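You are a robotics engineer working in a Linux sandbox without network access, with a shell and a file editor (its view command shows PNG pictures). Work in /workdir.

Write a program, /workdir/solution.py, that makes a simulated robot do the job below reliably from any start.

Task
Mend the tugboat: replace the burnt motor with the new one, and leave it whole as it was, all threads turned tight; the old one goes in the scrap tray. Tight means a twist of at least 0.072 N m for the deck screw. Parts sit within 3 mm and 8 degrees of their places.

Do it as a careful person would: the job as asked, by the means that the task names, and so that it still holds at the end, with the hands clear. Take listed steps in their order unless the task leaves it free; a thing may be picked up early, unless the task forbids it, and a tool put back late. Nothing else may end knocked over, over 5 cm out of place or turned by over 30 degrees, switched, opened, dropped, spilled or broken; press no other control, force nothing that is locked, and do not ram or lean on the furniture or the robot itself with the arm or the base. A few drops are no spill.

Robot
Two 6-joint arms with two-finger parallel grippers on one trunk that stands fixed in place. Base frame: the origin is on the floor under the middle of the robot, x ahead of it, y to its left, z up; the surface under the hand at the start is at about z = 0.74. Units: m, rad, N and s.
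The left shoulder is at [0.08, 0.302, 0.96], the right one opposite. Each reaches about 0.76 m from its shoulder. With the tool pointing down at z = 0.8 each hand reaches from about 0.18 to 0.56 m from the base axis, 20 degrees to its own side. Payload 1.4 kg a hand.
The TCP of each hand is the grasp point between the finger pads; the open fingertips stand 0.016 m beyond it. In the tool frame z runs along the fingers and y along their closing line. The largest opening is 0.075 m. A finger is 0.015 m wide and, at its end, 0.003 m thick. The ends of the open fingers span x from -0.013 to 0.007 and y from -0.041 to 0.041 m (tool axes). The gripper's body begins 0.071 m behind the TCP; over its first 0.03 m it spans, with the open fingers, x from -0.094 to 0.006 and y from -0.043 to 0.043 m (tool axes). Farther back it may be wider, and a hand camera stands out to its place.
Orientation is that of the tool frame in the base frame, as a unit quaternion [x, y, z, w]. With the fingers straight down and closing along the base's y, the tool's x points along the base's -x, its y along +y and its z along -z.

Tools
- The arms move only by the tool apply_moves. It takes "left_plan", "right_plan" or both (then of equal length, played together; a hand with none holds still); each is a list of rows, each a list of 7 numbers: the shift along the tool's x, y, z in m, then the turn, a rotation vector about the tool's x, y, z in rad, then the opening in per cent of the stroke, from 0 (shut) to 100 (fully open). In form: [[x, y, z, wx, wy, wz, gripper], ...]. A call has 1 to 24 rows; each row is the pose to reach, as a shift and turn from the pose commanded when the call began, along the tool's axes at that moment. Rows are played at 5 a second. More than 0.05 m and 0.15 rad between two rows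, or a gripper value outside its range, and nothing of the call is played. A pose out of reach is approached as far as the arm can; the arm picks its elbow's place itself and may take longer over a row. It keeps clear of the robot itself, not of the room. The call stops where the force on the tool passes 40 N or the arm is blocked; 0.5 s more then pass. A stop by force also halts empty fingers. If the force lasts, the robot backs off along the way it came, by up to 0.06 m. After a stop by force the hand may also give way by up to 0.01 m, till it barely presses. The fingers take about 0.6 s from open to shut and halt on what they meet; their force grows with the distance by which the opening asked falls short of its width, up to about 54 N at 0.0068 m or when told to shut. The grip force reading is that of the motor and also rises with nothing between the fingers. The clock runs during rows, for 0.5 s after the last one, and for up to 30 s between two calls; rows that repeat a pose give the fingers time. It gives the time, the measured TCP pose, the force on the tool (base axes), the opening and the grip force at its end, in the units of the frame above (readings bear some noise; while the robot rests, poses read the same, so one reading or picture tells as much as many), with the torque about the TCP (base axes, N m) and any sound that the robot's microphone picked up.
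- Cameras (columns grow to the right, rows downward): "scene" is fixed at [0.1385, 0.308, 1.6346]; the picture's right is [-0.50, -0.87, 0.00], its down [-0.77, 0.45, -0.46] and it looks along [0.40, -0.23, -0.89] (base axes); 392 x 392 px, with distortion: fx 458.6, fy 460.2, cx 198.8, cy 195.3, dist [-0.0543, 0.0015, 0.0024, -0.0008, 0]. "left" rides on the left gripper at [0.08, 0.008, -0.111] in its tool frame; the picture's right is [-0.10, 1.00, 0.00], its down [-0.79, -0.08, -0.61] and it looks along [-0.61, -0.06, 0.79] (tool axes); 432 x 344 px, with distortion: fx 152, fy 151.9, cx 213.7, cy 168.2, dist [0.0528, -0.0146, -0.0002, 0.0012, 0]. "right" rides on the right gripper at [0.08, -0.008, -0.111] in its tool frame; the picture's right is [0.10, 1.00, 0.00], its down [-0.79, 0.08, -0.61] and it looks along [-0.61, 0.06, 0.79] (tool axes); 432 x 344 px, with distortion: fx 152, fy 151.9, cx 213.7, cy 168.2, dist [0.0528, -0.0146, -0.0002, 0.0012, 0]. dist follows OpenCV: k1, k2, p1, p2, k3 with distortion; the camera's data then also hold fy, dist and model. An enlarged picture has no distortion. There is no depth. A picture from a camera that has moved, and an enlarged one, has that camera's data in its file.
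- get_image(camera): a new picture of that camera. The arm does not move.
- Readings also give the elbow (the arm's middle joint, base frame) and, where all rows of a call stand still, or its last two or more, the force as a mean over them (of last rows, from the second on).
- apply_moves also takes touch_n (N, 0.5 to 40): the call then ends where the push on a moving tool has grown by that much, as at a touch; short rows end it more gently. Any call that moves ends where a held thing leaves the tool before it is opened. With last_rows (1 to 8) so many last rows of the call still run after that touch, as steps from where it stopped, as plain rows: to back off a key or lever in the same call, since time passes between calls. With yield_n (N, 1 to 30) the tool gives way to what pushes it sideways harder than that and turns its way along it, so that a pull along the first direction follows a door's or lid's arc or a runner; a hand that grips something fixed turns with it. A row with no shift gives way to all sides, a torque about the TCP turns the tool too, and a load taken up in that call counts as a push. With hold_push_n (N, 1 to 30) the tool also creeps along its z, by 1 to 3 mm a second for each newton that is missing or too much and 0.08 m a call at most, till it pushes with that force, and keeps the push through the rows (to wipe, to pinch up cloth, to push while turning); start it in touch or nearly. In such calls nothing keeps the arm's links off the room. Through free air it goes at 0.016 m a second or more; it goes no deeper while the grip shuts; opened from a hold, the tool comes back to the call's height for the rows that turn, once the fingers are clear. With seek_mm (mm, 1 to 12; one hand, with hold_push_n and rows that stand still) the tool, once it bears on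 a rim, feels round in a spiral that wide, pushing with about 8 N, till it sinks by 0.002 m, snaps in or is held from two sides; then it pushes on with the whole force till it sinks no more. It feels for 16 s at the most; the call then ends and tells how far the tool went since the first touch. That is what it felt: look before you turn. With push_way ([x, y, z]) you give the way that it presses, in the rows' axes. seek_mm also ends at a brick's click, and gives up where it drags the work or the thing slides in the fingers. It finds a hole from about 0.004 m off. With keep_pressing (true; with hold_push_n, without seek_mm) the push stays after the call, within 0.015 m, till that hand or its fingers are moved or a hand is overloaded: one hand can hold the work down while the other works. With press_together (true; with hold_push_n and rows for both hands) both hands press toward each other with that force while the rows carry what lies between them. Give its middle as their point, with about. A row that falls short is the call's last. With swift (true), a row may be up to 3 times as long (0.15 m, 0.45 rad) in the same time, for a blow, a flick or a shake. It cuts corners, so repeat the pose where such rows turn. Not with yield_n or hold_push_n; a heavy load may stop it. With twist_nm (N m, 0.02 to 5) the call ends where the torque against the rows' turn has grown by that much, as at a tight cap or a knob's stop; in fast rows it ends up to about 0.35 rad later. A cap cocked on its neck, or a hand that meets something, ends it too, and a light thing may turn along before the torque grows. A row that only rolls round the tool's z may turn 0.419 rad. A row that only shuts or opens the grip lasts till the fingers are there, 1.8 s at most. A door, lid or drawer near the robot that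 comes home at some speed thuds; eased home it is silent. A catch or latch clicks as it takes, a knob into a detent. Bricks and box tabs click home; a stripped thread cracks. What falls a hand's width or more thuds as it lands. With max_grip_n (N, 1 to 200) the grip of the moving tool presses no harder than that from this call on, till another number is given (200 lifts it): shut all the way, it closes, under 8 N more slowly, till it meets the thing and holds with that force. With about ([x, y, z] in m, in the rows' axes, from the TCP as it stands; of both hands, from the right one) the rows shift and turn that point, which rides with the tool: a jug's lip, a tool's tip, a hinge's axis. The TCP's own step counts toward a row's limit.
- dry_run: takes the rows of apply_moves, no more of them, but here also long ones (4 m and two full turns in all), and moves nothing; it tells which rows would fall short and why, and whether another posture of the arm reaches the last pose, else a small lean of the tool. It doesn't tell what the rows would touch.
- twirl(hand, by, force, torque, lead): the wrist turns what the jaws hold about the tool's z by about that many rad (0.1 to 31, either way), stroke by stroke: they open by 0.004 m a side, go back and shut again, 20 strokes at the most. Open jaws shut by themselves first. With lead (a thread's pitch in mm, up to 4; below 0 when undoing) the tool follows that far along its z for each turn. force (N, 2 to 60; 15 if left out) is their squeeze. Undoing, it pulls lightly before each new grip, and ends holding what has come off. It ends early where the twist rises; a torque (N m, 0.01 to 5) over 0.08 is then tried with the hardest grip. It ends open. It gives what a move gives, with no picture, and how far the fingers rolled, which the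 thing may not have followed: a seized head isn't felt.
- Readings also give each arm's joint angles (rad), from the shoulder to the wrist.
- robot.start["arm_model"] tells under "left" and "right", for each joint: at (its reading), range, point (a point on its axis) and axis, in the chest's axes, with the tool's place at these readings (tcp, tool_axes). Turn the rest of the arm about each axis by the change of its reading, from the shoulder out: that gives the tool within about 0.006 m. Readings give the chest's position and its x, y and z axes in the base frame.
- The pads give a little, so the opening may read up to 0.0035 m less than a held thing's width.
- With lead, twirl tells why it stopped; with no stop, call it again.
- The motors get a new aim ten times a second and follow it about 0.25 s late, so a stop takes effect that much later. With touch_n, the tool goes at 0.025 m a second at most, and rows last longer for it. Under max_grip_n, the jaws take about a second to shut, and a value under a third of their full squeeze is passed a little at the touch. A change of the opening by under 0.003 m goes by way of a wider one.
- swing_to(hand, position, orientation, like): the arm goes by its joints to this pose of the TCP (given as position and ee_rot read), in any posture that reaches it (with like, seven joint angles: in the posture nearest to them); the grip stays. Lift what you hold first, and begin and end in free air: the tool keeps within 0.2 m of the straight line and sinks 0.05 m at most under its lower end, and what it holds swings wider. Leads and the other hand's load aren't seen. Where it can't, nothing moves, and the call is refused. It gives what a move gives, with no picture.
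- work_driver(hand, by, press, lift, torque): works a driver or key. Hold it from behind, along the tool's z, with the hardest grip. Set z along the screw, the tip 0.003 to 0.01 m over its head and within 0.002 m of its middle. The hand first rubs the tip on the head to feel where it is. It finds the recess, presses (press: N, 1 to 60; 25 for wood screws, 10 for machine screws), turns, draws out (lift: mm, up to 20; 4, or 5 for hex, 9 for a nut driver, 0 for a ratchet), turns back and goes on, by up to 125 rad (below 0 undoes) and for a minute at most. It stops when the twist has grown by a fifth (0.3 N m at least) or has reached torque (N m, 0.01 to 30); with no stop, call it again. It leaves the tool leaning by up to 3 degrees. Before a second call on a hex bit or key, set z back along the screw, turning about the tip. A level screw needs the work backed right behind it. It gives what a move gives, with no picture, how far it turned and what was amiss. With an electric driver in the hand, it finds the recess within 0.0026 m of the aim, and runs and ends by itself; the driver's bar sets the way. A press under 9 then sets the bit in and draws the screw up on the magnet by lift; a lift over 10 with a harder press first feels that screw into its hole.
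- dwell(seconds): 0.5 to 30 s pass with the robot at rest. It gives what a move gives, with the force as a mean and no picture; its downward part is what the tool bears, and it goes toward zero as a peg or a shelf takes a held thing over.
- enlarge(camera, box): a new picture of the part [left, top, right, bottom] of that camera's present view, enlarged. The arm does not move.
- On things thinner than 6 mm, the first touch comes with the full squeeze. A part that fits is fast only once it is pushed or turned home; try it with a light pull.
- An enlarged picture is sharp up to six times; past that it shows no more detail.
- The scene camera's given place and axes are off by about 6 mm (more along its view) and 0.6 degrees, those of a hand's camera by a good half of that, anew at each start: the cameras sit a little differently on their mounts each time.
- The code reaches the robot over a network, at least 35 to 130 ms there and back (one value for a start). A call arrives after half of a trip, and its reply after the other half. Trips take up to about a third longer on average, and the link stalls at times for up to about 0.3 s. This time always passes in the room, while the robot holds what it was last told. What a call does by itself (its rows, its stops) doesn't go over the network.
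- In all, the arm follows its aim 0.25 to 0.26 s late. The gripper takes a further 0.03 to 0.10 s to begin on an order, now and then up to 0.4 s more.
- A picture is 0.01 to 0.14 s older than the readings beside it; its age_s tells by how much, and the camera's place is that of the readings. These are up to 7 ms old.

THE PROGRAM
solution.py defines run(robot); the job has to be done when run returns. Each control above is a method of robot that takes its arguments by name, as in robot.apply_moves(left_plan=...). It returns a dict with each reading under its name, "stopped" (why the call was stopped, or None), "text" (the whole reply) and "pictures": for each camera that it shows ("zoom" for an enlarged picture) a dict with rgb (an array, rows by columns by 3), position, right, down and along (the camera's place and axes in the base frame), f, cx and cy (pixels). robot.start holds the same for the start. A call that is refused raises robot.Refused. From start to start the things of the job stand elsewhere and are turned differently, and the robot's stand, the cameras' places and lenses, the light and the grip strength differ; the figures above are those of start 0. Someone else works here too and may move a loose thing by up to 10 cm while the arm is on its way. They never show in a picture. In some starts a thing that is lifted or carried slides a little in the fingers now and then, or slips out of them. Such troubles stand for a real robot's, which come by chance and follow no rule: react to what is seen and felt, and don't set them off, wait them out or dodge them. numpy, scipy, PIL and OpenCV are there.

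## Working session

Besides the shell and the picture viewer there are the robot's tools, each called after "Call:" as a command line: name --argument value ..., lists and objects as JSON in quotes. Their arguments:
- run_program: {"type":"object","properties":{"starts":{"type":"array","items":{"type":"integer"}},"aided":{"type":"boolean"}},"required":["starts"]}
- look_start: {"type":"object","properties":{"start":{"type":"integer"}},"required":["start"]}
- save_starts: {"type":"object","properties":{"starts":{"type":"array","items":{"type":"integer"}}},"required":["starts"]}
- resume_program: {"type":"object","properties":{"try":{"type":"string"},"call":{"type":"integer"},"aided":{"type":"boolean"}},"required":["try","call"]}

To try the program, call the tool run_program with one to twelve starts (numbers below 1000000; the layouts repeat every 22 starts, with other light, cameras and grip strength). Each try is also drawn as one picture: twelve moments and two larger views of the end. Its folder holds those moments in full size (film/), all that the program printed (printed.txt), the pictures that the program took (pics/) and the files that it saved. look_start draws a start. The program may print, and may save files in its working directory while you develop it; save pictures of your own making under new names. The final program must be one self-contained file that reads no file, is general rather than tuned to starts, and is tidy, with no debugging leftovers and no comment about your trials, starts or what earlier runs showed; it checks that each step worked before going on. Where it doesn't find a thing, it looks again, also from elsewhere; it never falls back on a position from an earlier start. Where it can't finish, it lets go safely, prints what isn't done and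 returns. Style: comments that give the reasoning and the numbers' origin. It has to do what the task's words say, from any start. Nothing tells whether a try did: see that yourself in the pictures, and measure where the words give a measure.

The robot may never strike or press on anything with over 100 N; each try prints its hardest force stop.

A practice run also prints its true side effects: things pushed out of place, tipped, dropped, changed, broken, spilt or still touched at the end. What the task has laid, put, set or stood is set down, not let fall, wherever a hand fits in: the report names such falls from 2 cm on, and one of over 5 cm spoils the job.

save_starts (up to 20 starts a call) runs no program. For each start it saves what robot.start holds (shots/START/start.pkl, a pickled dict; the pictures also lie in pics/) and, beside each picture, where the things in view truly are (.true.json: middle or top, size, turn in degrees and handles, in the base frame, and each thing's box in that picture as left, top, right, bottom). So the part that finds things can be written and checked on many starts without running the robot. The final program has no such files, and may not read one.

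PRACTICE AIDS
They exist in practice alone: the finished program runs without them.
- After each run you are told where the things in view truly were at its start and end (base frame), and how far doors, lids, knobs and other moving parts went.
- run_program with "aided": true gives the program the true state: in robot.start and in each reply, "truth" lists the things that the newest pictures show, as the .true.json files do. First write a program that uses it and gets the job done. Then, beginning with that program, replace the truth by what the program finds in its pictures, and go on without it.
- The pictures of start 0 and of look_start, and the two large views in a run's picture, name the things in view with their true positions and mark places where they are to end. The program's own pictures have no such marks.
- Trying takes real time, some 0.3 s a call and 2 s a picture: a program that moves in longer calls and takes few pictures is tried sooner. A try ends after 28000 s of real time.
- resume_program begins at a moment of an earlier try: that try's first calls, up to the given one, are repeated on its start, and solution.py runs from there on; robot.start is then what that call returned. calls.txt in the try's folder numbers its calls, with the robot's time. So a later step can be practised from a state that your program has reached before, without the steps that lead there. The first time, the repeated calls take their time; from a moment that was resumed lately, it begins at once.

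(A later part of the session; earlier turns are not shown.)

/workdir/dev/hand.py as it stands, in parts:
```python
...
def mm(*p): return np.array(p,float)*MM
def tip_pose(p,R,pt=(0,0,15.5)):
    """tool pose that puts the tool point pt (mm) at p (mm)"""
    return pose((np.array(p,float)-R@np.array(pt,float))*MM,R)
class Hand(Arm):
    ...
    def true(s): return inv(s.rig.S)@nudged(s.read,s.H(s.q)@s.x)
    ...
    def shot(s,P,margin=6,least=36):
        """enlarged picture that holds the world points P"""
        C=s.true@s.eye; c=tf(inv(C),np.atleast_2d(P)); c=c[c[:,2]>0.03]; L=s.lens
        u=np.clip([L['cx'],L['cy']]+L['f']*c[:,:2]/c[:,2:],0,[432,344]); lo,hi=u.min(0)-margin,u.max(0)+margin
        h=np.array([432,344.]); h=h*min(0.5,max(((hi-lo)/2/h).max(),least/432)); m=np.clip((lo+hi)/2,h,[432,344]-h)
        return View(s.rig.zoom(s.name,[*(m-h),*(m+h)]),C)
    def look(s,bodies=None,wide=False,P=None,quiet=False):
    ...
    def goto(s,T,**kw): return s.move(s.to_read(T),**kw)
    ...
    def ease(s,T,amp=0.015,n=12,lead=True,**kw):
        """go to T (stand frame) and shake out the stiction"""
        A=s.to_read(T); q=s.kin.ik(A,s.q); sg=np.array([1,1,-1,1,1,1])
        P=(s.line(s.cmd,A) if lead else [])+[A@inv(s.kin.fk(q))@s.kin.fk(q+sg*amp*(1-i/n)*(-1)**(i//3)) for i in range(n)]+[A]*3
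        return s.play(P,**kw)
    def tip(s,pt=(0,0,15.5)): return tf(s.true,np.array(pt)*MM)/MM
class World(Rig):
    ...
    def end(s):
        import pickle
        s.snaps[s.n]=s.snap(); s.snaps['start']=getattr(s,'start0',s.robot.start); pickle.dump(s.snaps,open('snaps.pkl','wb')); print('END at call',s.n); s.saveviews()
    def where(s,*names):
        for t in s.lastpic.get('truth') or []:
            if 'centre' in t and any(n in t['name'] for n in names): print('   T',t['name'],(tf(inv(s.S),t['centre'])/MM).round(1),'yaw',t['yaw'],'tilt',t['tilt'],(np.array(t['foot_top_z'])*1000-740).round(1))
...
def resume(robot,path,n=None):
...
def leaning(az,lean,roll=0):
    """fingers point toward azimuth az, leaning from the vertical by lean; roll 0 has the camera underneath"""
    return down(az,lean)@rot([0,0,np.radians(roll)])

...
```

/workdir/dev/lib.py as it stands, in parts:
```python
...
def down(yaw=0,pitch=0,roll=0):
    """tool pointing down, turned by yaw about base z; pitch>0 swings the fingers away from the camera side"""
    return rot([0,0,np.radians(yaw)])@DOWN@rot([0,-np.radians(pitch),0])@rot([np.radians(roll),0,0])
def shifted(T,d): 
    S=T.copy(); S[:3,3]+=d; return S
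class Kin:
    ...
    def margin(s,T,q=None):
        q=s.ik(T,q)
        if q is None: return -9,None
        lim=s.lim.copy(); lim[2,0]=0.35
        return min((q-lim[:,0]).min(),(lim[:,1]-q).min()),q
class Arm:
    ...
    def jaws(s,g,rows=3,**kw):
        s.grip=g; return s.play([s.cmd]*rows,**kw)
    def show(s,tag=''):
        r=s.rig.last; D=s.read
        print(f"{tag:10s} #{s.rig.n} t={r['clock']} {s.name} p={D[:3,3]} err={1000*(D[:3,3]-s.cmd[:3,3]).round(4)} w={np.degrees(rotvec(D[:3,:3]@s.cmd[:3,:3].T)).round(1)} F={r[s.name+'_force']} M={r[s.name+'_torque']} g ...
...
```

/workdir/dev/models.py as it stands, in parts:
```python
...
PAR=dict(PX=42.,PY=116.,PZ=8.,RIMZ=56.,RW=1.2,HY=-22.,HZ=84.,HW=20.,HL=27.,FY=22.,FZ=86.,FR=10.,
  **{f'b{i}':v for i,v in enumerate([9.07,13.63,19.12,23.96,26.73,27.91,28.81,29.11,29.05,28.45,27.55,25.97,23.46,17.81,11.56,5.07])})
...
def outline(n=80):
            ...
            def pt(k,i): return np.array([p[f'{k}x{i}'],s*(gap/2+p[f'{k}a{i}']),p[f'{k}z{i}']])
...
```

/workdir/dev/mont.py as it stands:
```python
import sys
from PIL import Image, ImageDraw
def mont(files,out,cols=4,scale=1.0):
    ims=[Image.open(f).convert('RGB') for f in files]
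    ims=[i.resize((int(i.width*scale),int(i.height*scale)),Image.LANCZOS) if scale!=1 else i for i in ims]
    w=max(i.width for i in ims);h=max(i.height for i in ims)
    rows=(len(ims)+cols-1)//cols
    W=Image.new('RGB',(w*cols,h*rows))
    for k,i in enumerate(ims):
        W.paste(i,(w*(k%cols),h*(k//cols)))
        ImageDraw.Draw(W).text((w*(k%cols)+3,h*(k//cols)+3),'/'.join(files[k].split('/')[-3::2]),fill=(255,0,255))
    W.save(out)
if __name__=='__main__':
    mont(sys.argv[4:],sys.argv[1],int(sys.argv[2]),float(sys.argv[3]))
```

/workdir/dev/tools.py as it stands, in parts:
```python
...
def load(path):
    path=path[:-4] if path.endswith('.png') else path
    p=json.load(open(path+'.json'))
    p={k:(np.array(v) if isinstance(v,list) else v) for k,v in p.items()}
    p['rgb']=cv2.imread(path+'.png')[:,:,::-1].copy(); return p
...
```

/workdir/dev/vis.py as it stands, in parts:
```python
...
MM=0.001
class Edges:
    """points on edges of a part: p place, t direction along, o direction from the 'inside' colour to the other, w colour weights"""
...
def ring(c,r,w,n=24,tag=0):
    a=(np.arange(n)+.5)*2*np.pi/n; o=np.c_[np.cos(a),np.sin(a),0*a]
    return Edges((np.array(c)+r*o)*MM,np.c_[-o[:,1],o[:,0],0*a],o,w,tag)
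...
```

View /workdir/dev/a.png

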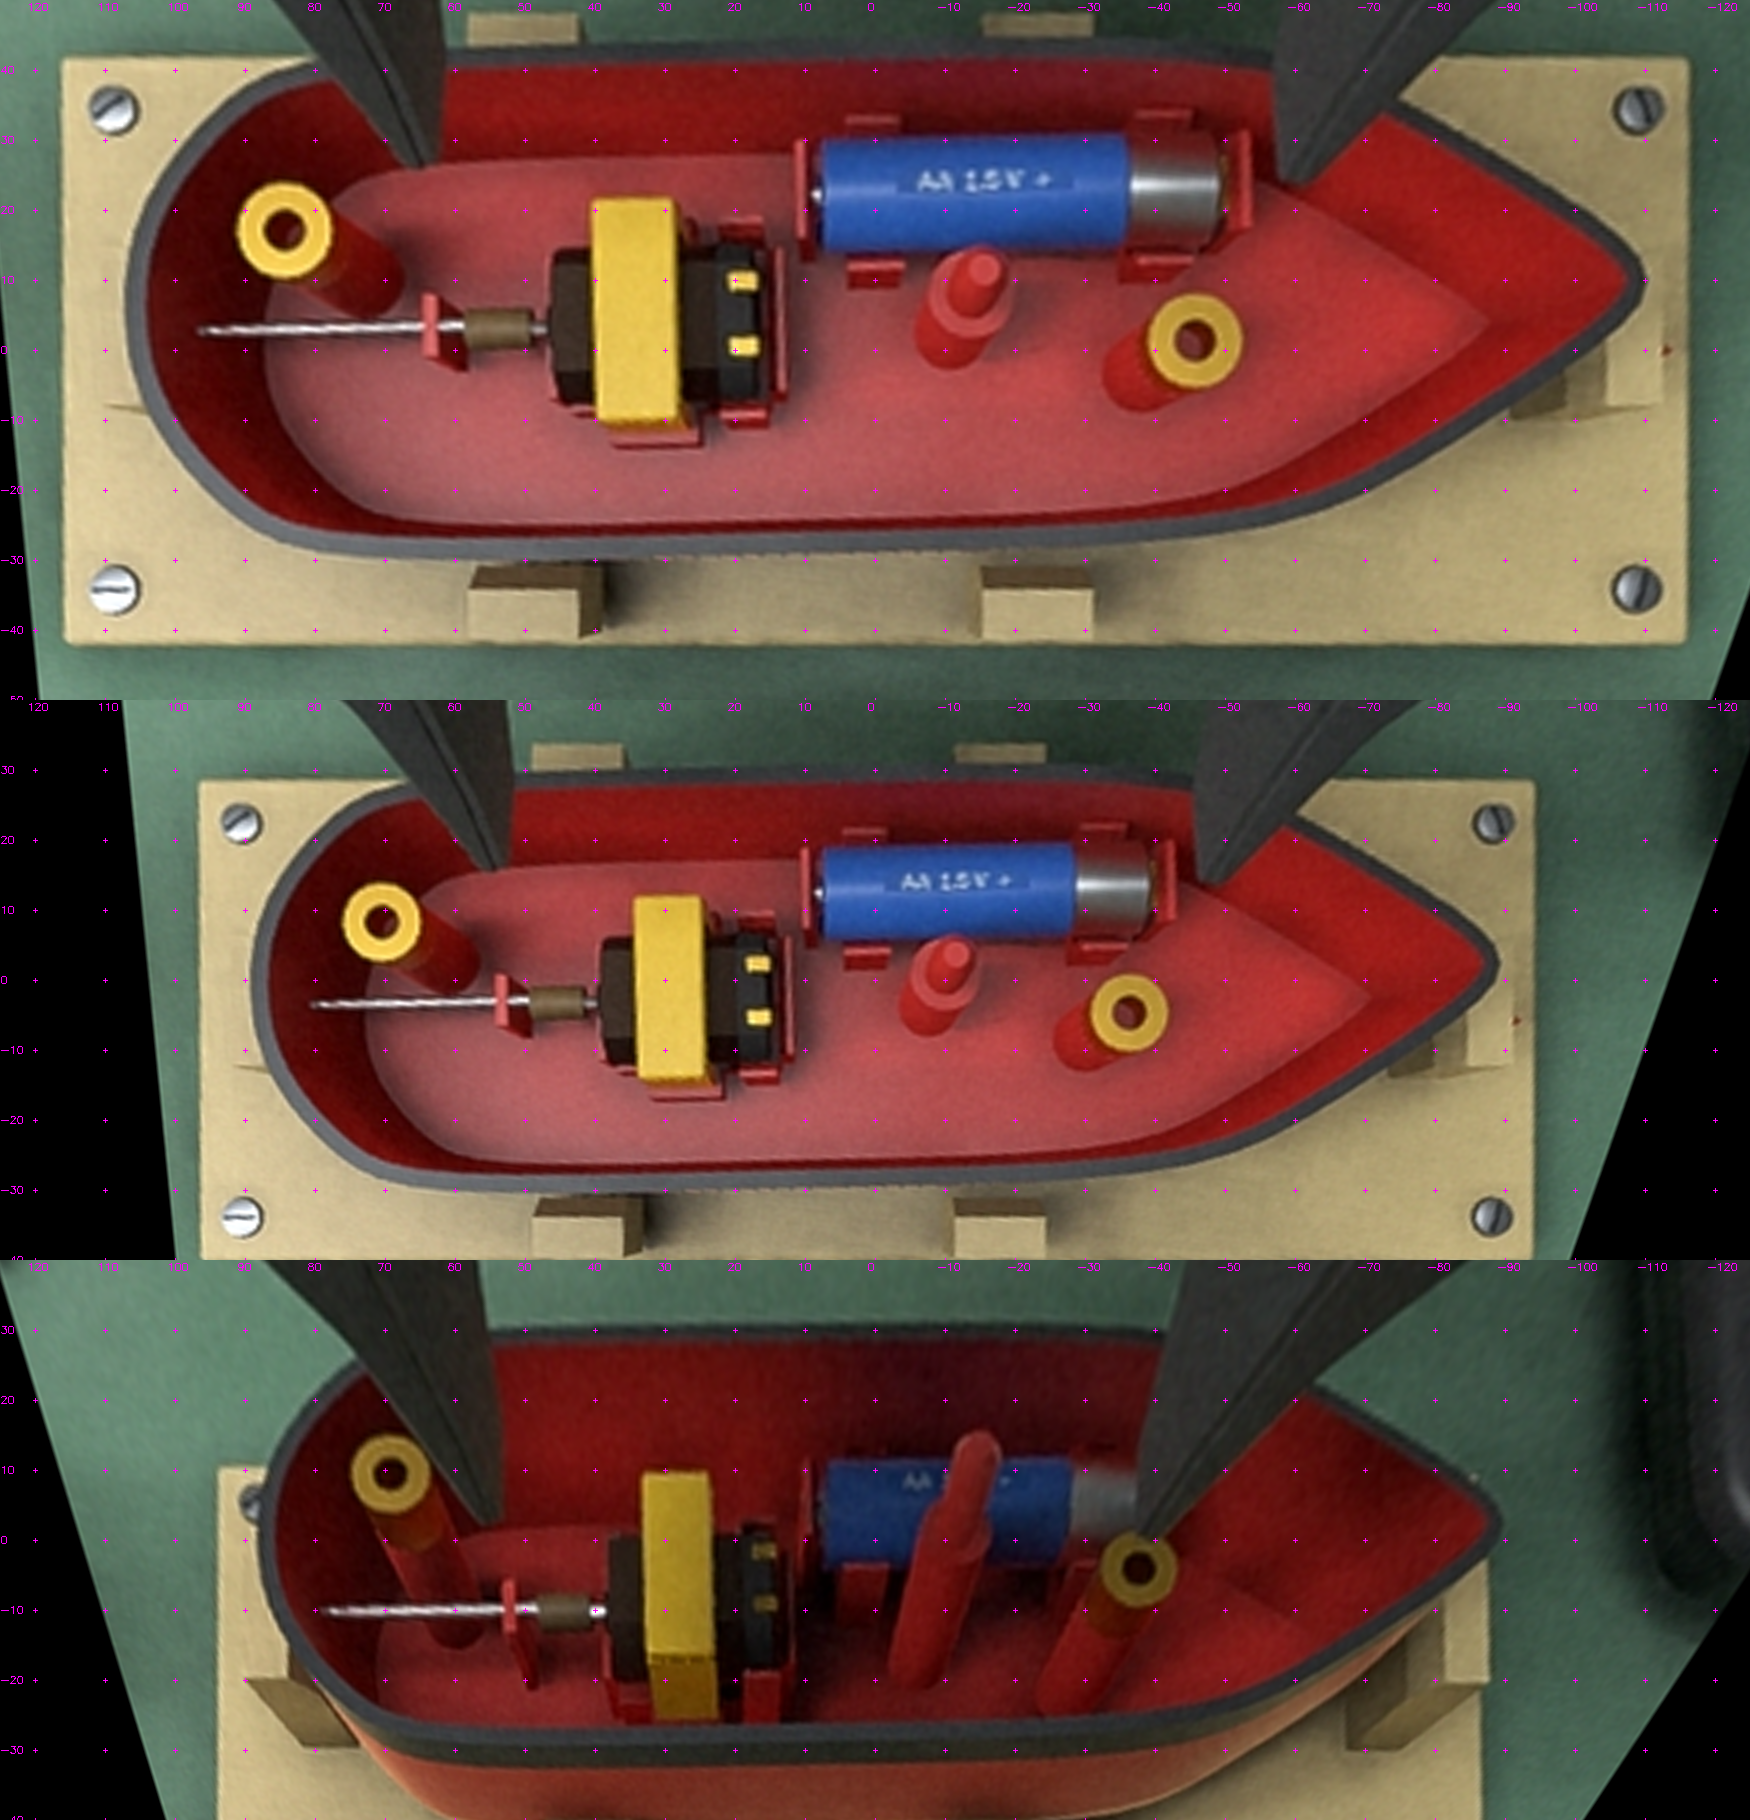

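```bash
cd /workdir/dev && cat > t.py <<'E'
from hand import *
import pickle,json
st=pickle.load(open('/workdir/shots/0/start.pkl','rb'))
K=Kin(st['arm_model']['left']); KR=Kin(st['arm_model']['right'])
print(K.lim)
LAY=[(.415,.176),(.465,.176),(.465,.126),(.465,.076),(.465,.026),(.515,.176),(.515,.126),(.515,.076),(.515,.026),(.565,.176)]
def m(b,p,yaw,pitch,K=K):
    T=shifted(tip_pose(p,down(yaw,pitch)),[*b,0.74]); az=np.arctan2(T[1,3]-K.pt[0][1],T[0,3]-0.06)
    return K.margin(T,[-az,0.6,1.4,1.0,1.57,np.radians(yaw)-az])[0]
def row(name,p,zs,yaw,pitch): print(f'{name:8s} yaw {yaw:4d} pitch {pitch:4d}',' '.join(f'{max(-.99,min(m(b,(*p,z),yaw,pitch) for z in zs)):5.2f}' for b in LAY))
for name,p,zs,c in (('house',(0,-22),(68,100),((90,0),(90,-10),(90,-20),(90,-30),(0,20),(0,30),(-90,20))),('motor',(0,28),(30,75),((90,0),(90,-5),(90,-10),(90,-15),(-90,0),(-90,15))),('funnel',(0,22),(66,95),((90,-10),(90,-20),(0,20),(0,30),(-15,25),(45,20)))):
    for y,pp in c: row(name,p,zs,y,pp)
for name,p in (('fore',(-5,-35)),('aft',(9,70))):
    for pitch in (10,20,25,30):
        print(name,pitch,end=' ')
        for b in LAY:
            ok=[y for y in range(-140,141,5) if m(b,(*p,53),y,pitch)>0.08]
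            print((min(ok),max(ok),len(ok)*5) if ok else None,end=' ')
        print()
for k in range(22):
    T={t['name']:t for f in ('scene','left','right') for t in json.load(open(f'/workdir/shots/{k}/pics/000_{f}.true.json'))['things'] if 'centre' in t}
    d=lambda n,y:(round(float(np.hypot(T[n]['centre'][0]-.06,T[n]['centre'][1]-y)),2)) if n in T else None
    print(k,T['tugboat hull']['centre'][:2] if 'tugboat hull' in T else None,'motor',T.get('new motor',{}).get('centre'),T.get('new motor',{}).get('yaw'),d('new motor',.3),d('new motor',-.3),'tray',T.get('scrap tray',{}).get('centre'),d('scrap tray',.3),d('scrap tray',-.3))
E
python3 t.py
```

```text
[[-2.5831  3.0194]
 [-1.5359  2.0595]
 [ 0.0349  3.0543]
 [-1.5359  1.5359]
 [ 0.0349  3.1067]
 [-2.0595  2.0595]]
house    yaw   90 pitch    0  0.21  0.24  0.13  0.03 -0.07  0.27  0.17  0.07 -0.99  0.04
house    yaw   90 pitch  -10  0.29  0.31  0.19  0.08 -0.02  0.33  0.22  0.12  0.03  0.20
house    yaw   90 pitch  -20  0.36  0.38  0.25  0.13  0.02  0.39  0.28  0.17  0.07  0.29
house    yaw   90 pitch  -30  0.43  0.44  0.30  0.17  0.04  0.45  0.32  0.20  0.09  0.36
house    yaw    0 pitch   20  0.98  0.91  0.85  0.76  0.65  0.80  0.73  0.63  0.34  0.63
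house    yaw    0 pitch   30  0.90  1.11  1.12  1.03  0.92  1.11  1.04  0.95  0.78  0.99
house    yaw  -90 pitch   20  0.73  0.61  0.61  0.58  0.52  0.45  0.43  0.37 -0.99  0.11
motor    yaw   90 pitch    0  0.34  0.36  0.24  0.13  0.03  0.37  0.27  0.17  0.07  0.24
motor    yaw   90 pitch   -5  0.39  0.40  0.28  0.16  0.06  0.41  0.30  0.20  0.10  0.28
motor    yaw   90 pitch  -10  0.43  0.44  0.31  0.19  0.08  0.44  0.33  0.22  0.12  0.30
motor    yaw   90 pitch  -15  0.47  0.47  0.35  0.22  0.11  0.47  0.36  0.25  0.15  0.32
motor    yaw  -90 pitch    0  0.68  0.57  0.51  0.43  0.30  0.41  0.33  0.18 -0.99 -0.05
motor    yaw  -90 pitch   15  0.75  0.66  0.66  0.63  0.59  0.50  0.49  0.45  0.36  0.25
funnel   yaw   90 pitch  -10  0.41  0.42  0.30  0.18  0.07  0.43  0.32  0.21  0.11  0.23
funnel   yaw   90 pitch  -20  0.49  0.49  0.36  0.24  0.12  0.49  0.38  0.26  0.15  0.28
funnel   yaw    0 pitch   20  1.02  0.96  0.92  0.85  0.77  0.86  0.81  0.74  0.63  0.71
funnel   yaw    0 pitch   30  0.81  1.03  1.12  1.13  1.04  1.17  1.12  1.04  0.95  1.06
funnel   yaw  -15 pitch   25  0.90  1.12  1.09  1.05  0.98  1.03  1.00  0.94  0.86  0.90
funnel   yaw   45 pitch   20  0.81  0.74  0.66  0.56  0.43  0.63  0.54  0.42  0.22  0.45
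fore 10 (-135, 90, 230) (-135, 90, 230) (-140, 85, 230) (-140, 80, 225) (-140, 75, 220) (-130, 90, 225) (-135, 85, 225) (-140, 80, 225) None (-120, 85, 210) 
fore 20 (-130, 80, 215) (-130, 85, 220) (-135, 80, 220) (-140, 75, 220) (-140, 65, 210) (-125, 90, 220) (-130, 80, 215) (-125, 65, 195) (-95, 25, 125) (-105, 70, 180) 
fore 25 (-130, 80, 215) (-125, 85, 215) (-130, 75, 210) (-140, 70, 215) (-135, 60, 200) (-125, 85, 215) (-125, 80, 210) (-120, 60, 185) (-105, 35, 145) (-105, 70, 180) 
fore 30 (-125, 75, 205) (-125, 80, 210) (-130, 75, 210) (-135, 70, 210) (-130, 55, 190) (-120, 85, 210) (-120, 70, 195) (-120, 60, 185) (-105, 35, 145) (-100, 65, 170) 
aft 10 (-120, 105, 230) (-120, 105, 230) (-125, 100, 230) (-130, 90, 225) (-140, 85, 230) (-120, 105, 230) (-125, 100, 230) (-130, 95, 230) (-135, 90, 230) (-120, 105, 230) 
aft 20 (-115, 100, 220) (-115, 100, 220) (-120, 95, 220) (-130, 85, 220) (-135, 80, 220) (-115, 100, 220) (-120, 95, 220) (-125, 90, 220) (-125, 80, 210) (-100, 90, 195) 
aft 25 (-110, 95, 210) (-110, 95, 210) (-120, 90, 215) (-125, 85, 215) (-130, 80, 215) (-110, 100, 215) (-115, 90, 210) (-125, 85, 215) (-120, 75, 200) (-95, 85, 185) 
aft 30 (-110, 90, 205) (-110, 95, 210) (-115, 85, 205) (-120, 80, 205) (-130, 75, 210) (-110, 95, 210) (-115, 90, 210) (-120, 80, 205) (-115, 70, 190) (-95, 85, 185) 
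0 [0.415, 0.176] motor [0.506, 0.098, 0.748] 62.0 0.49 0.6 tray [0.48, -0.028, 0.752] 0.53 0.5
1 [0.515, 0.176] motor [0.66, 0.178, 0.748] 5.0 0.61 0.77 tray [0.574, -0.04, 0.752] 0.62 0.58
2 [0.515, 0.076] motor [0.366, 0.026, 0.748] -60.0 0.41 0.45 tray [0.581, -0.134, 0.752] 0.68 0.55
3 [0.465, 0.026] motor [0.589, -0.247, 0.748] 83.0 0.76 0.53 tray [0.457, -0.22, 0.752] 0.65 0.4
4 [0.515, 0.126] motor [0.383, 0.21, 0.748] -75.0 0.34 0.6 tray [0.526, -0.102, 0.752] 0.62 0.51
5 [0.515, 0.176] motor [0.609, 0.101, 0.748] -106.0 0.58 0.68 tray [0.515, -0.032, 0.752] 0.56 0.53
6 [0.565, 0.176] motor [0.481, 0.088, 0.748] -73.0 0.47 0.57 tray [0.555, -0.072, 0.752] 0.62 0.54
7 [0.515, 0.026] motor [0.405, 0.022, 0.748] 171.0 0.44 0.47 tray [0.562, -0.193, 0.752] 0.7 0.51
8 [0.465, 0.176] motor [0.557, 0.111, 0.748] -5.0 0.53 0.64 tray [0.551, -0.109, 0.752] 0.64 0.53
9 [0.415, 0.176] motor [0.527, 0.048, 0.748] -148.0 0.53 0.58 tray [0.573, -0.073, 0.752] 0.63 0.56
10 [0.515, 0.076] motor [0.666, 0.021, 0.748] -95.0 0.67 0.69 tray [0.615, -0.151, 0.752] 0.72 0.57
11 [0.515, 0.176] motor [0.531, -0.024, 0.748] 120.0 0.57 0.55 tray [0.633, -0.03, 0.752] 0.66 0.63
12 [0.515, 0.176] motor [0.625, 0.027, 0.748] -153.0 0.63 0.65 tray [0.666, -0.087, 0.752] 0.72 0.64
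13 [0.465, 0.026] motor [0.376, -0.17, 0.748] -120.0 0.57 0.34 tray [0.528, -0.292, 0.752] 0.75 0.47
14 [0.465, 0.126] motor [0.593, 0.099, 0.748] 140.0 0.57 0.67 tray [0.539, -0.14, 0.752] 0.65 0.51
15 [0.465, 0.176] motor [0.338, 0.023, 0.748] -75.0 0.39 0.43 tray [0.591, -0.005, 0.752] 0.61 0.61
16 [0.465, 0.176] motor [0.434, -0.011, 0.748] 18.0 0.49 0.47 tray [0.625, -0.084, 0.752] 0.68 0.6
17 [0.515, 0.126] motor [0.642, 0.23, 0.748] -7.0 0.59 0.79 tray [0.578, -0.164, 0.752] 0.7 0.54
18 [0.515, 0.176] motor [0.661, 0.073, 0.748] 143.0 0.64 0.71 tray [0.607, -0.08, 0.752] 0.67 0.59
19 [0.465, 0.176] motor [0.633, 0.099, 0.748] 91.0 0.61 0.7 tray [0.591, -0.119, 0.752] 0.68 0.56
20 [0.465, 0.076] motor [0.617, 0.036, 0.748] -162.0 0.62 0.65 tray [0.49, -0.195, 0.752] 0.66 0.44
21 [0.515, 0.176] motor [0.43, 0.206, 0.748] 59.0 0.38 0.63 tray [0.596, -0.033, 0.752] 0.63 0.6
```

```bash
cd /workdir && python3 dev/mont.py dev/m0.png 6 0.85 $(for k in $(seq 0 21); do echo shots/$k/pics/000_scene.png; done); python3 dev/mont.py dev/m1.png 5 0.9 $(for k in 1 3 6 7 9 10 13 16 17 18; do echo shots/$k/pics/000_left.png shots/$k/pics/000_right.png; done)
```

```text
(no output)
```

View /workdir/dev/m0.png

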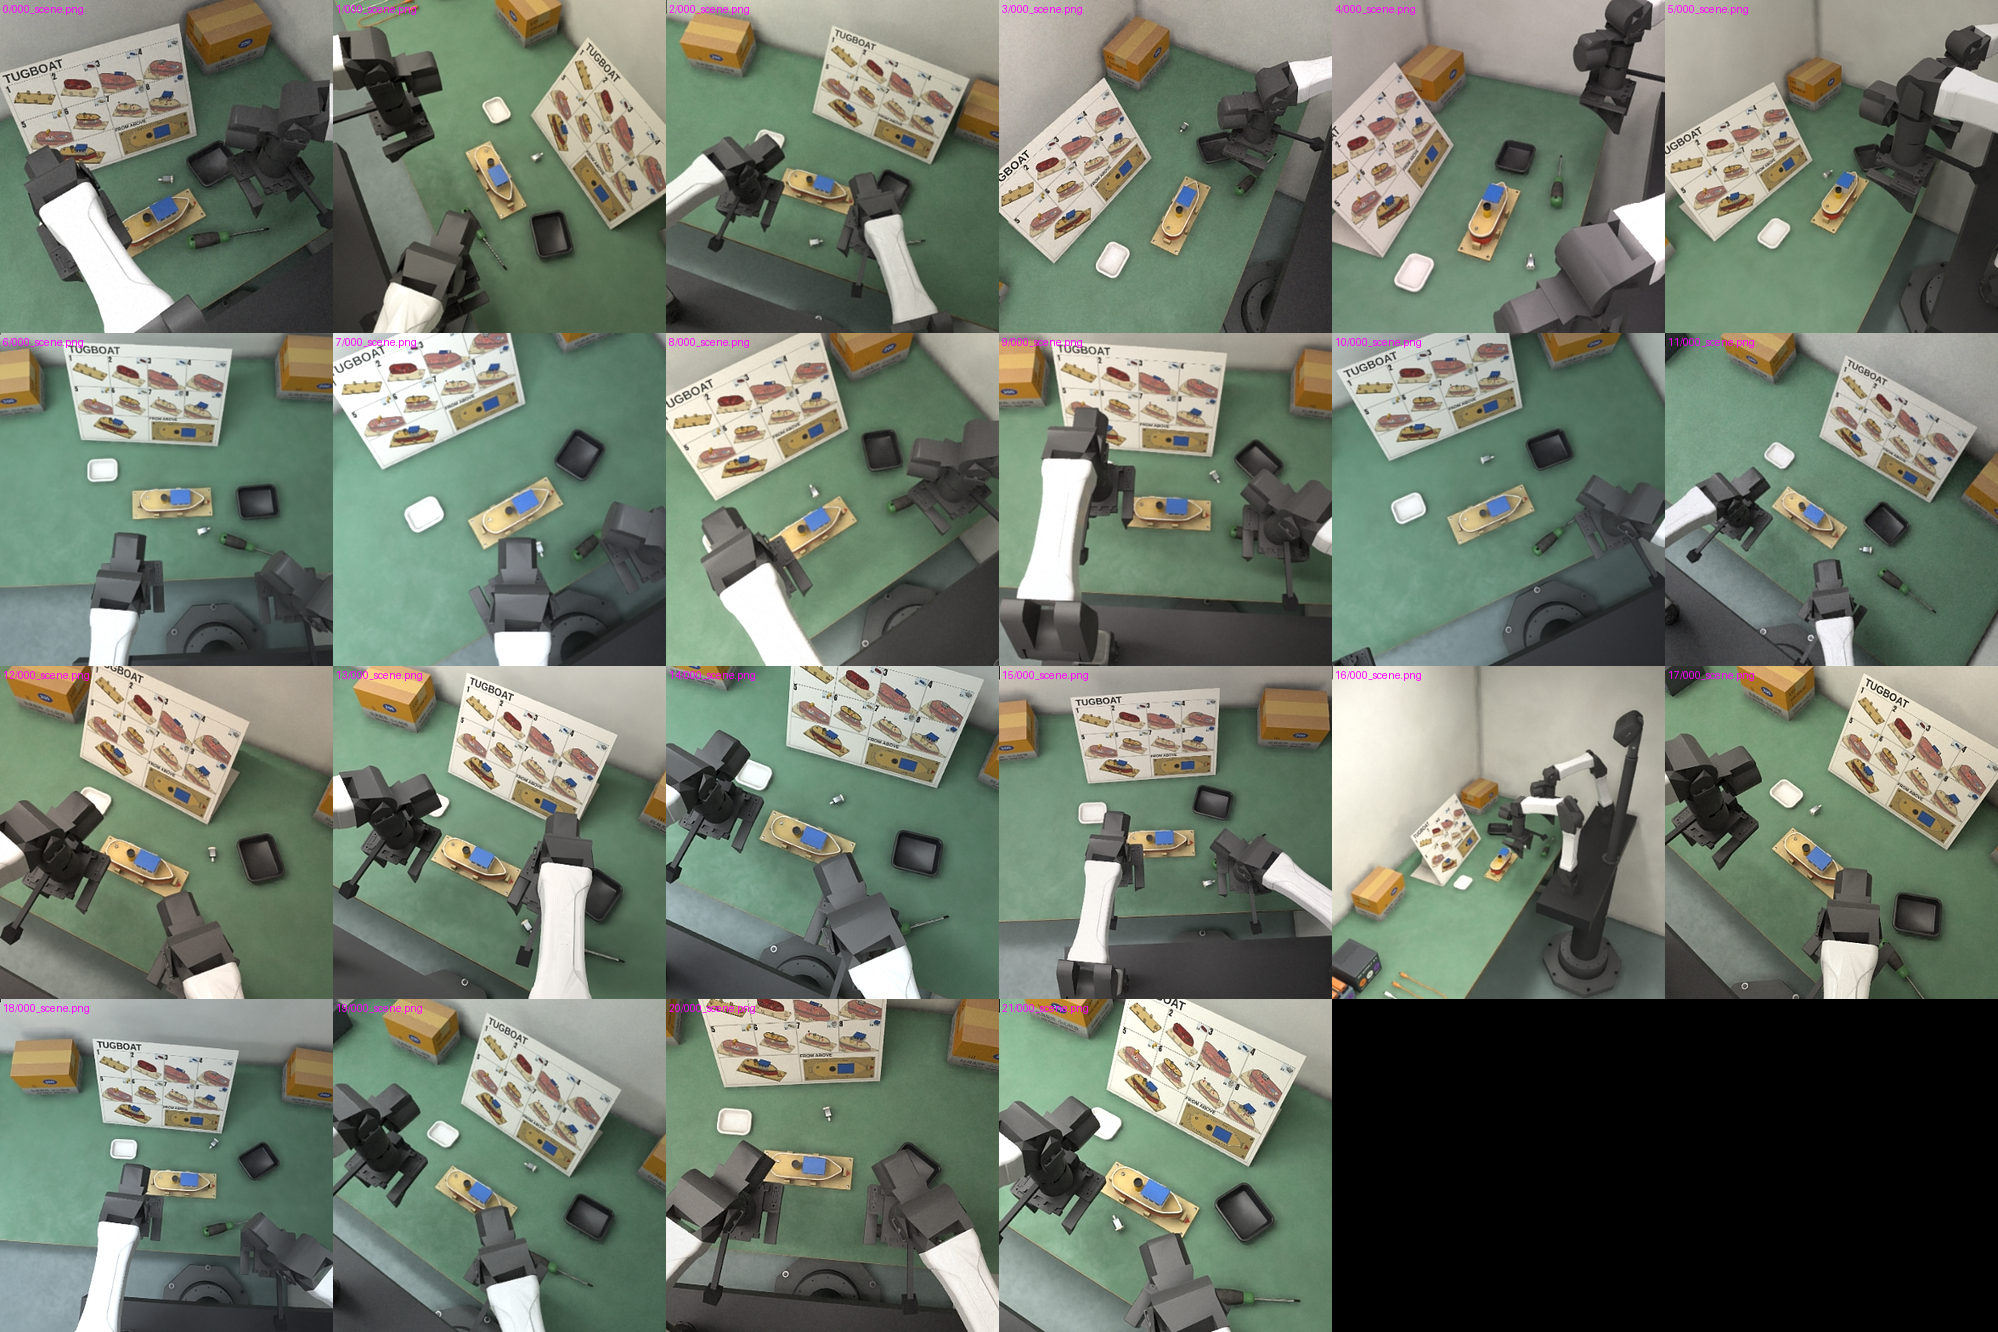

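View /workdir/dev/m1.png

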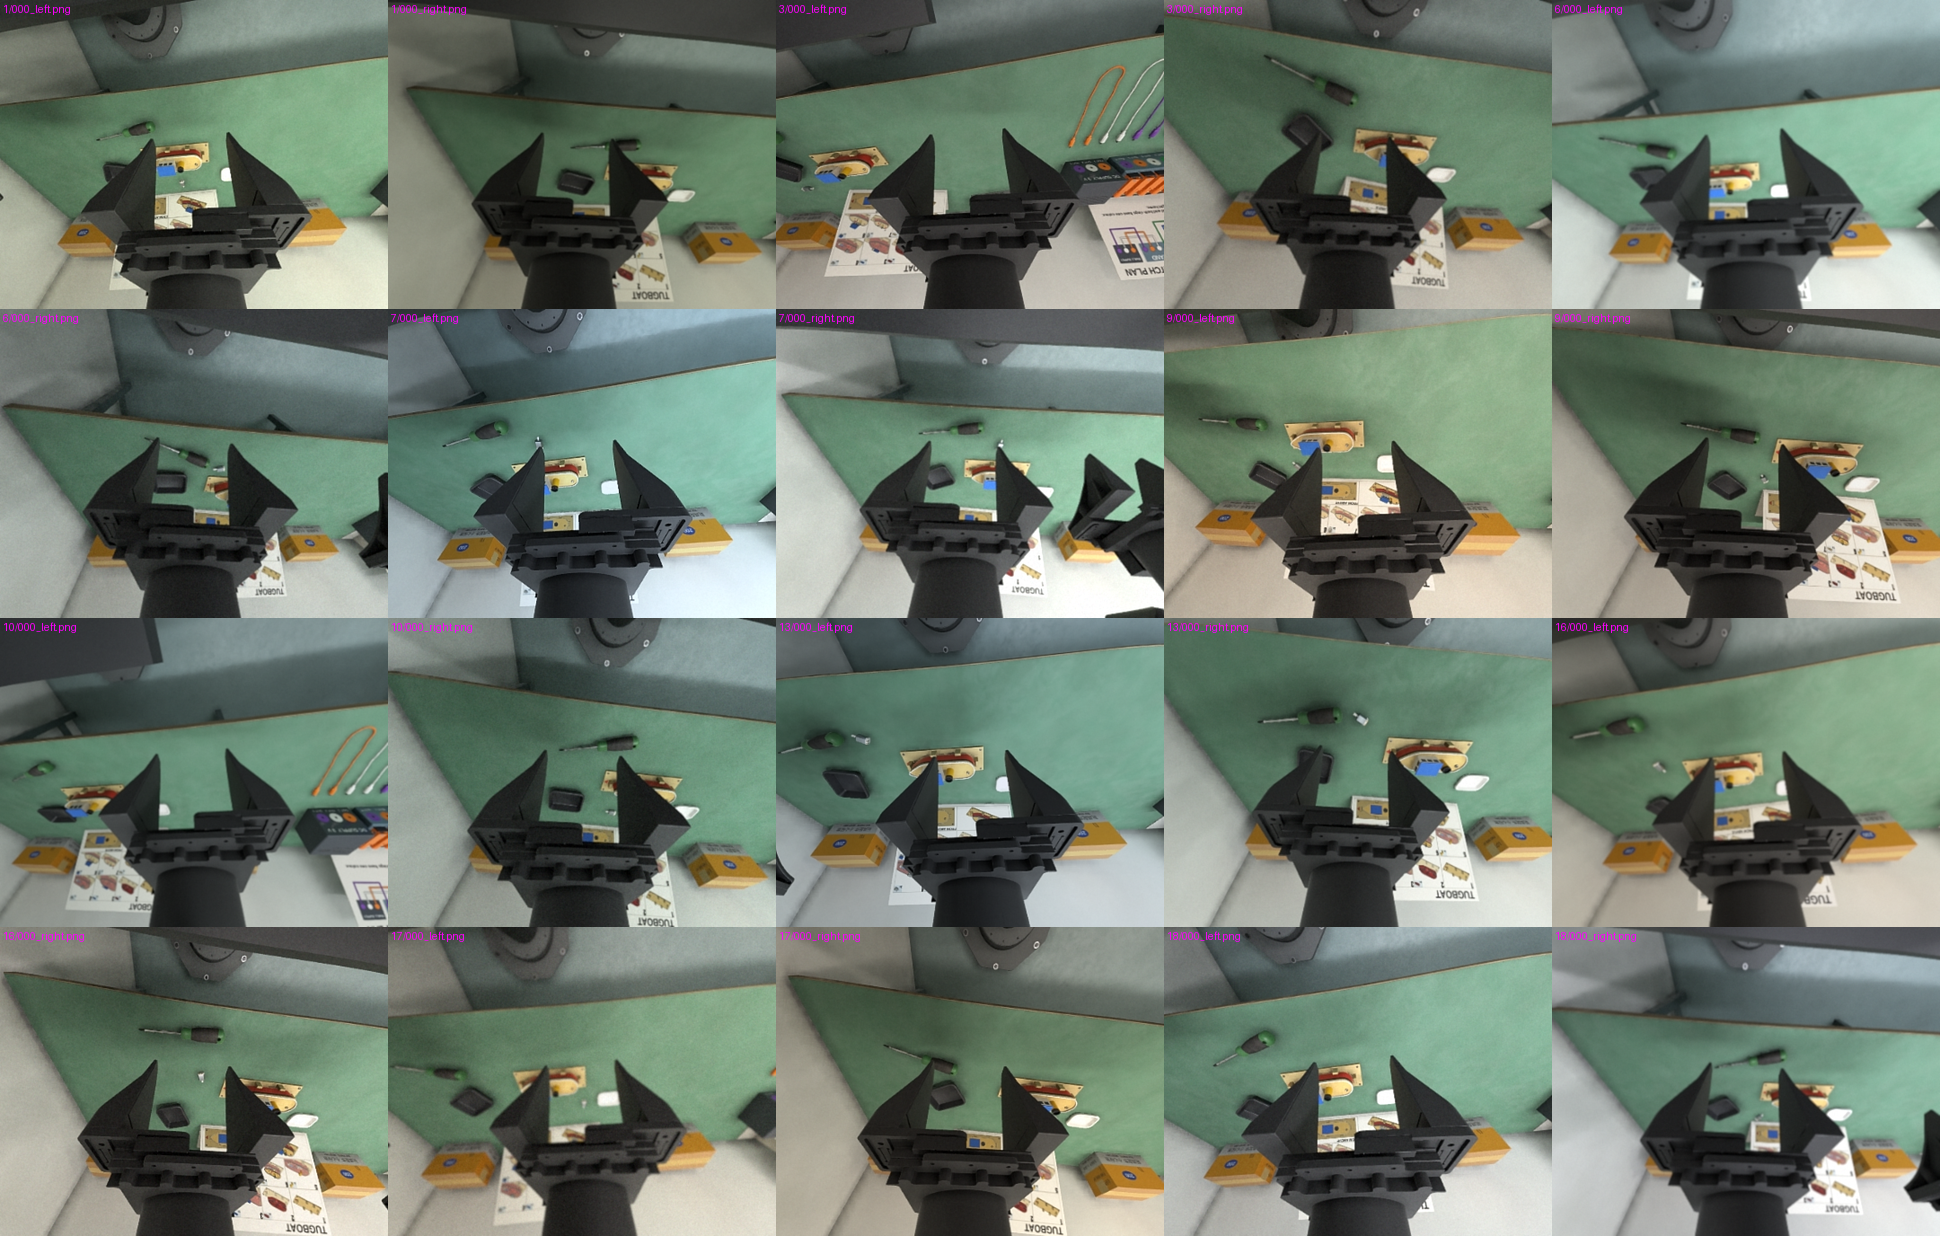

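```bash
cd /workdir && cat >> dev/models.py <<'E'
def hull(eye):
    c,t,o=outline(); z=np.full((len(c),1),48.);O=np.c_[o,0*z];T=np.c_[t,0*z]
    e=Edges(np.c_[c-o*PAR['RW'],z]*MM,T,-O,(-1,.5,.5),2)
    for s in ((9,70),(-5,-35)): e=e+ring((*s,48),5.4,(0,1,-.5),16,5)
    return e
_stand=stand
def stand(eye):
    e=_stand(eye)
    for x in (-34,34):
        for y in (-109,109): e=e+ring((x,y,8.5),3.4,(-.5,-.5,1),12,6)
    P=e.p/MM; d=eye-P; keep=np.ones(len(P),bool)
    for z in (20,35,48):
        Q=P+d*((z-P[:,2])/d[:,2])[:,None]; keep&=~((np.abs(Q[:,0])<31)&(np.abs(Q[:,1])<88))
    return e[keep]
E
cat > solution.py <<'E'
import sys; sys.path.insert(0,'/workdir/dev')
from hand import *
import pickle
def run(robot):
    g=resume(robot,'020_start0',371); g.model=hull; L,R=g.L,g.R
    d=pickle.load(open('/workdir/runs/020_start0/snaps.pkl','rb'))[361]['left']; L.x=d['x'];L.P=d['P']*2
    try:
      L.look(); R0=down(90,0)
      L.goto(tip_pose((0,30,90),down(45,0)),grip=50); L.look()
      L.goto(tip_pose((0,30,75),R0)); L.look()
      RR=leaning(60,55,90)
      R.goto(tip_pose((-40,-110,130),leaning(45,45,45)),grip=0); R.goto(tip_pose((-10,-50,95),RR)); R.look(wide=True)
      R.goto(tip_pose((-5,-35,70),RR),hold=2); R.look(); R.ease(tip_pose((-5,-35,62),RR),amp=0.01); R.look(); print(R.tip())
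      R.goto(tip_pose((-5,-35,47),RR),step=0.003,hold=2); R.show('hold'); R.look(); print(R.tip())
      L.ease(tip_pose((0,30,58),R0)); v=L.look(); L.shot([mm(-15,10,30),mm(15,50,30)],5)
      L.goto(tip_pose((0,30,32),R0),step=0.005,hold=2); L.look(); print(L.tip())
      L.jaws(0,rows=6,max_grip_n=25); L.show('clip');  L.shot([mm(-15,10,30),mm(15,50,30)],5)
      for z in (36,39,42,46,60):
        L.goto(tip_pose((0,30,z),R0),step=0.002,hold=1); L.show('pull'); L.shot([mm(-15,10,30),mm(15,50,50)],5); g.where('clip','hull','burnt')
      R.shot([mm(-15,10,30),mm(15,50,70)],5)
    finally: g.end()
E
```

```text
(no output)
```

Call:
resume_program --try "020_start0" --call 371 --aided true

```text
start 0: the program ran to its end; ended at 648 s after 32 calls; force stops 0; side effects: tug hull is still touched; picture: runs/021_start0/film.png
truly, at the start (base frame, m): tugboat hull middle [0.415, 0.176, 0.775], turned -90.0 degrees; new motor middle [0.506, 0.098, 0.748], turned 62.0 degrees; boat deck middle [0.415, 0.176, 0.805], turned -90.0 degrees; wheelhouse middle [0.415, 0.154, 0.808], turned -90.0 degrees; scrap tray top [0.48, -0.028, 0.744], turned -88.0 degrees; cross screwdriver middle [0.303, 0.042, 0.755], turned -109.0 degrees; screw tray middle [0.525, 0.38, 0.746], turned -90.0 degrees; scrap tray middle [0.48, -0.028, 0.752], turned -88.0 degrees; tugboat leaflet middle [0.707, 0.152, 0.873], turned -99.0 degrees
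truly, at the end (base frame, m): tugboat hull middle [0.42, 0.173, 0.783], turned -92.0 degrees; new motor middle [0.506, 0.098, 0.748], turned 62.0 degrees; boat deck middle [0.327, 0.181, 0.776], turned -86.0 degrees; blue cell middle [0.436, 0.154, 0.787], turned -92.0 degrees; motor clip middle [0.422, 0.203, 0.782], turned -92.0 degrees; deck screw middle [0.331, 0.247, 0.746], turned 22.0 degrees; deck screw middle [0.323, 0.143, 0.768], turned 94.0 degrees; wheelhouse middle [0.42, 0.361, 0.756], turned -89.0 degrees; burnt motor middle [0.422, 0.207, 0.78], turned 88.0 degrees; scrap tray top [0.48, -0.028, 0.744], turned -88.0 degrees; cross screwdriver middle [0.303, 0.041, 0.755], turned -109.0 degrees; scrap tray middle [0.48, -0.028, 0.752], turned -88.0 degrees; screw tray middle [0.525, 0.38, 0.746], turned -90.0 degrees; tugboat leaflet middle [0.707, 0.152, 0.873], turned -99.0 degrees
ht ['117/140', '84/112'] innov (-0.5 -0.1 -1.2 | 0.3 -0.6 0.2) (1.2 -0.0 0.1 | 0.0 0.0 0.4)
[ -5.0485 -34.8546  61.1727]
hold       #384 t=630.0 right p=[0.4033 0.1413 0.8003] err=[ 0.3 -0.7  1.9] w=[-0.1 -0.3  0.2] F=[-2.0, -1.9, 4.6] M=[-0.11, 0.06, -0.06] gap=0.0 ff=34.9 []
  look #385 right ['110/141', '81/112'] innov (-0.3 0.8 0.7 | 0.3 -0.4 -0.0) (1.2 -0.2 0.1 | 0.0 0.0 0.4)
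[ -4.9226 -34.8599  49.7337]
  look #387 left ['28/52', '75/103'] innov (-0.7 -0.1 0.6 | -0.5 -0.6 -0.3) (0.5 -0.0 -0.0 | 0.0 0.0 1.1)
  look #390 left ['26/46', '66/101'] innov (3.0 3.1 1.2 | -1.4 1.9 0.5) (-0.0 -0.0 -0.0 | 0.0 -0.0 1.2)
[-11.6454  31.9436  46.3554]
clip       #391 t=639.9 left p=[0.399  0.2049 0.7923] err=[-13.5  -0.2   6.2] w=[-0.5  3.5 -1.1] F=[0.7, 0.9, 3.0] M=[-0.05, 0.07, -0.02] gap=0.0007 ff=0.0 []
pull       #393 t=641.4 left p=[0.399  0.2042 0.7932] err=[-11.6   0.9   4.2] w=[-0.3  2.9 -1.1] F=[5.6, -0.7, -3.2] M=[-0.05, 0.03, -0.06] gap=0.0007 ff=0.2 []
   T tugboat hull [ 5. -3. 43.] yaw -92.0 tilt 35 [ 2. 85.]
   T motor clip [ 7. 27. 42.] yaw -92.0 tilt 35 [27. 57.]
   T burnt motor [ 8. 31. 40.] yaw 88.0 tilt 35 [28. 53.]
pull       #395 t=642.7 left p=[0.4004 0.2043 0.7958] err=[-10.2   1.    3.8] w=[-0.3  2.6 -1. ] F=[3.6, 0.4, -3.0] M=[-0.04, -0.05, -0.05] gap=0.001 ff=0.1 []
   T tugboat hull [ 5. -3. 43.] yaw -93.0 tilt 35 [ 1. 86.]
   T motor clip [ 8. 27. 43.] yaw -93.0 tilt 35 [27. 58.]
   T burnt motor [ 8. 31. 41.] yaw 87.0 tilt 35 [28. 54.]
pull       #397 t=644.0 left p=[0.4012 0.2047 0.7983] err=[-9.4  1.4  3.3] w=[-0.3  2.6 -0.8] F=[-0.4, 0.4, -3.1] M=[-0.08, -0.02, -0.02] gap=0.001 ff=0.1 []
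   T tugboat hull [ 5. -3. 43.] yaw -93.0 tilt 35 [ 1. 86.]
   T motor clip [ 8. 27. 43.] yaw -93.0 tilt 35 [27. 58.]
   T burnt motor [ 8. 30. 41.] yaw 87.0 tilt 35 [28. 53.]
pull       #399 t=645.3 left p=[0.403  0.2044 0.8031] err=[-7.7  1.1  4.1] w=[-0.3  2.3 -0.8] F=[0.7, 0.6, -4.4] M=[-0.04, -0.04, -0.04] gap=0.001 ff=0.1 []
   T tugboat hull [ 5. -3. 43.] yaw -92.0 tilt 35 [ 1. 86.]
   T motor clip [ 7. 27. 42.] yaw -92.0 tilt 35 [27. 58.]
   T burnt motor [ 8. 31. 41.] yaw 88.0 tilt 35 [28. 53.]
pull       #401 t=647.6 left p=[0.4041 0.2041 0.8161] err=[-6.7  0.8  3.1] w=[-0.3  2.3 -0.8] F=[0.5, 0.3, -4.1] M=[-0.05, -0.03, -0.07] gap=0.001 ff=0.0 []
   T tugboat hull [ 5. -3. 43.] yaw -92.0 tilt 35 [ 1. 85.]
   T motor clip [ 7. 27. 42.] yaw -92.0 tilt 35 [27. 57.]
   T burnt motor [ 7. 31. 40.] yaw 88.0 tilt 35 [28. 53.]
END at call 403
```

```bash
cd /workdir && cat runs/021_start0/printed.txt; python3 dev/mont.py dev/m0.png 4 1 $(ls runs/021_start0/pics/*.png | tail -16)
```

```text
  look #372 left ['122/128', '92/112'] innov (0.1 -0.1 -0.6 | -0.1 0.3 -0.0) (1.4 0.2 0.1 | -0.0 0.0 1.0)
  look #374 left ['140/148', '97/112'] innov (0.6 -0.7 0.4 | 0.5 -0.1 0.2) (1.1 -0.3 -0.0 | -0.0 0.0 1.0)
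  look #376 left ['32/53', '85/104'] innov (-0.4 0.0 0.0 | -0.2 -0.4 0.3) (0.5 0.4 0.0 | 0.0 0.0 1.0)
  look #379 right ['122/138', '98/112'] innov (-2.0 -0.7 -1.9 | 0.2 -1.3 0.0) (1.3 0.2 0.1 | 0.0 0.0 0.7)
  look #381 right ['116/133', '100/112'] innov (2.2 -3.0 -1.4 | -0.0 -1.0 -0.3) (1.2 -0.1 0.1 | 0.0 0.0 0.7)
  look #383 right ['117/140', '84/112'] innov (-0.5 -0.1 -1.2 | 0.3 -0.6 0.2) (1.2 -0.0 0.1 | 0.0 0.0 0.4)
[ -5.0485 -34.8546  61.1727]
hold       #384 t=630.0 right p=[0.4033 0.1413 0.8003] err=[ 0.3 -0.7  1.9] w=[-0.1 -0.3  0.2] F=[-2.0, -1.9, 4.6] M=[-0.11, 0.06, -0.06] gap=0.0 ff=34.9 []
  look #385 right ['110/141', '81/112'] innov (-0.3 0.8 0.7 | 0.3 -0.4 -0.0) (1.2 -0.2 0.1 | 0.0 0.0 0.4)
[ -4.9226 -34.8599  49.7337]
  look #387 left ['28/52', '75/103'] innov (-0.7 -0.1 0.6 | -0.5 -0.6 -0.3) (0.5 -0.0 -0.0 | 0.0 0.0 1.1)
  look #390 left ['26/46', '66/101'] innov (3.0 3.1 1.2 | -1.4 1.9 0.5) (-0.0 -0.0 -0.0 | 0.0 -0.0 1.2)
[-11.6454  31.9436  46.3554]
clip       #391 t=639.9 left p=[0.399  0.2049 0.7923] err=[-13.5  -0.2   6.2] w=[-0.5  3.5 -1.1] F=[0.7, 0.9, 3.0] M=[-0.05, 0.07, -0.02] gap=0.0007 ff=0.0 []
pull       #393 t=641.4 left p=[0.399  0.2042 0.7932] err=[-11.6   0.9   4.2] w=[-0.3  2.9 -1.1] F=[5.6, -0.7, -3.2] M=[-0.05, 0.03, -0.06] gap=0.0007 ff=0.2 []
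   T tugboat hull [ 5. -3. 43.] yaw -92.0 tilt 35 [ 2. 85.]
   T motor clip [ 7. 27. 42.] yaw -92.0 tilt 35 [27. 57.]
   T burnt motor [ 8. 31. 40.] yaw 88.0 tilt 35 [28. 53.]
pull       #395 t=642.7 left p=[0.4004 0.2043 0.7958] err=[-10.2   1.    3.8] w=[-0.3  2.6 -1. ] F=[3.6, 0.4, -3.0] M=[-0.04, -0.05, -0.05] gap=0.001 ff=0.1 []
   T tugboat hull [ 5. -3. 43.] yaw -93.0 tilt 35 [ 1. 86.]
   T motor clip [ 8. 27. 43.] yaw -93.0 tilt 35 [27. 58.]
   T burnt motor [ 8. 31. 41.] yaw 87.0 tilt 35 [28. 54.]
pull       #397 t=644.0 left p=[0.4012 0.2047 0.7983] err=[-9.4  1.4  3.3] w=[-0.3  2.6 -0.8] F=[-0.4, 0.4, -3.1] M=[-0.08, -0.02, -0.02] gap=0.001 ff=0.1 []
   T tugboat hull [ 5. -3. 43.] yaw -93.0 tilt 35 [ 1. 86.]
   T motor clip [ 8. 27. 43.] yaw -93.0 tilt 35 [27. 58.]
   T burnt motor [ 8. 30. 41.] yaw 87.0 tilt 35 [28. 53.]
pull       #399 t=645.3 left p=[0.403  0.2044 0.8031] err=[-7.7  1.1  4.1] w=[-0.3  2.3 -0.8] F=[0.7, 0.6, -4.4] M=[-0.04, -0.04, -0.04] gap=0.001 ff=0.1 []
   T tugboat hull [ 5. -3. 43.] yaw -92.0 tilt 35 [ 1. 86.]
   T motor clip [ 7. 27. 42.] yaw -92.0 tilt 35 [27. 58.]
   T burnt motor [ 8. 31. 41.] yaw 88.0 tilt 35 [28. 53.]
pull       #401 t=647.6 left p=[0.4041 0.2041 0.8161] err=[-6.7  0.8  3.1] w=[-0.3  2.3 -0.8] F=[0.5, 0.3, -4.1] M=[-0.05, -0.03, -0.07] gap=0.001 ff=0.0 []
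   T tugboat hull [ 5. -3. 43.] yaw -92.0 tilt 35 [ 1. 85.]
   T motor clip [ 7. 27. 42.] yaw -92.0 tilt 35 [27. 57.]
   T burnt motor [ 7. 31. 40.] yaw 88.0 tilt 35 [28. 53.]
END at call 403
```

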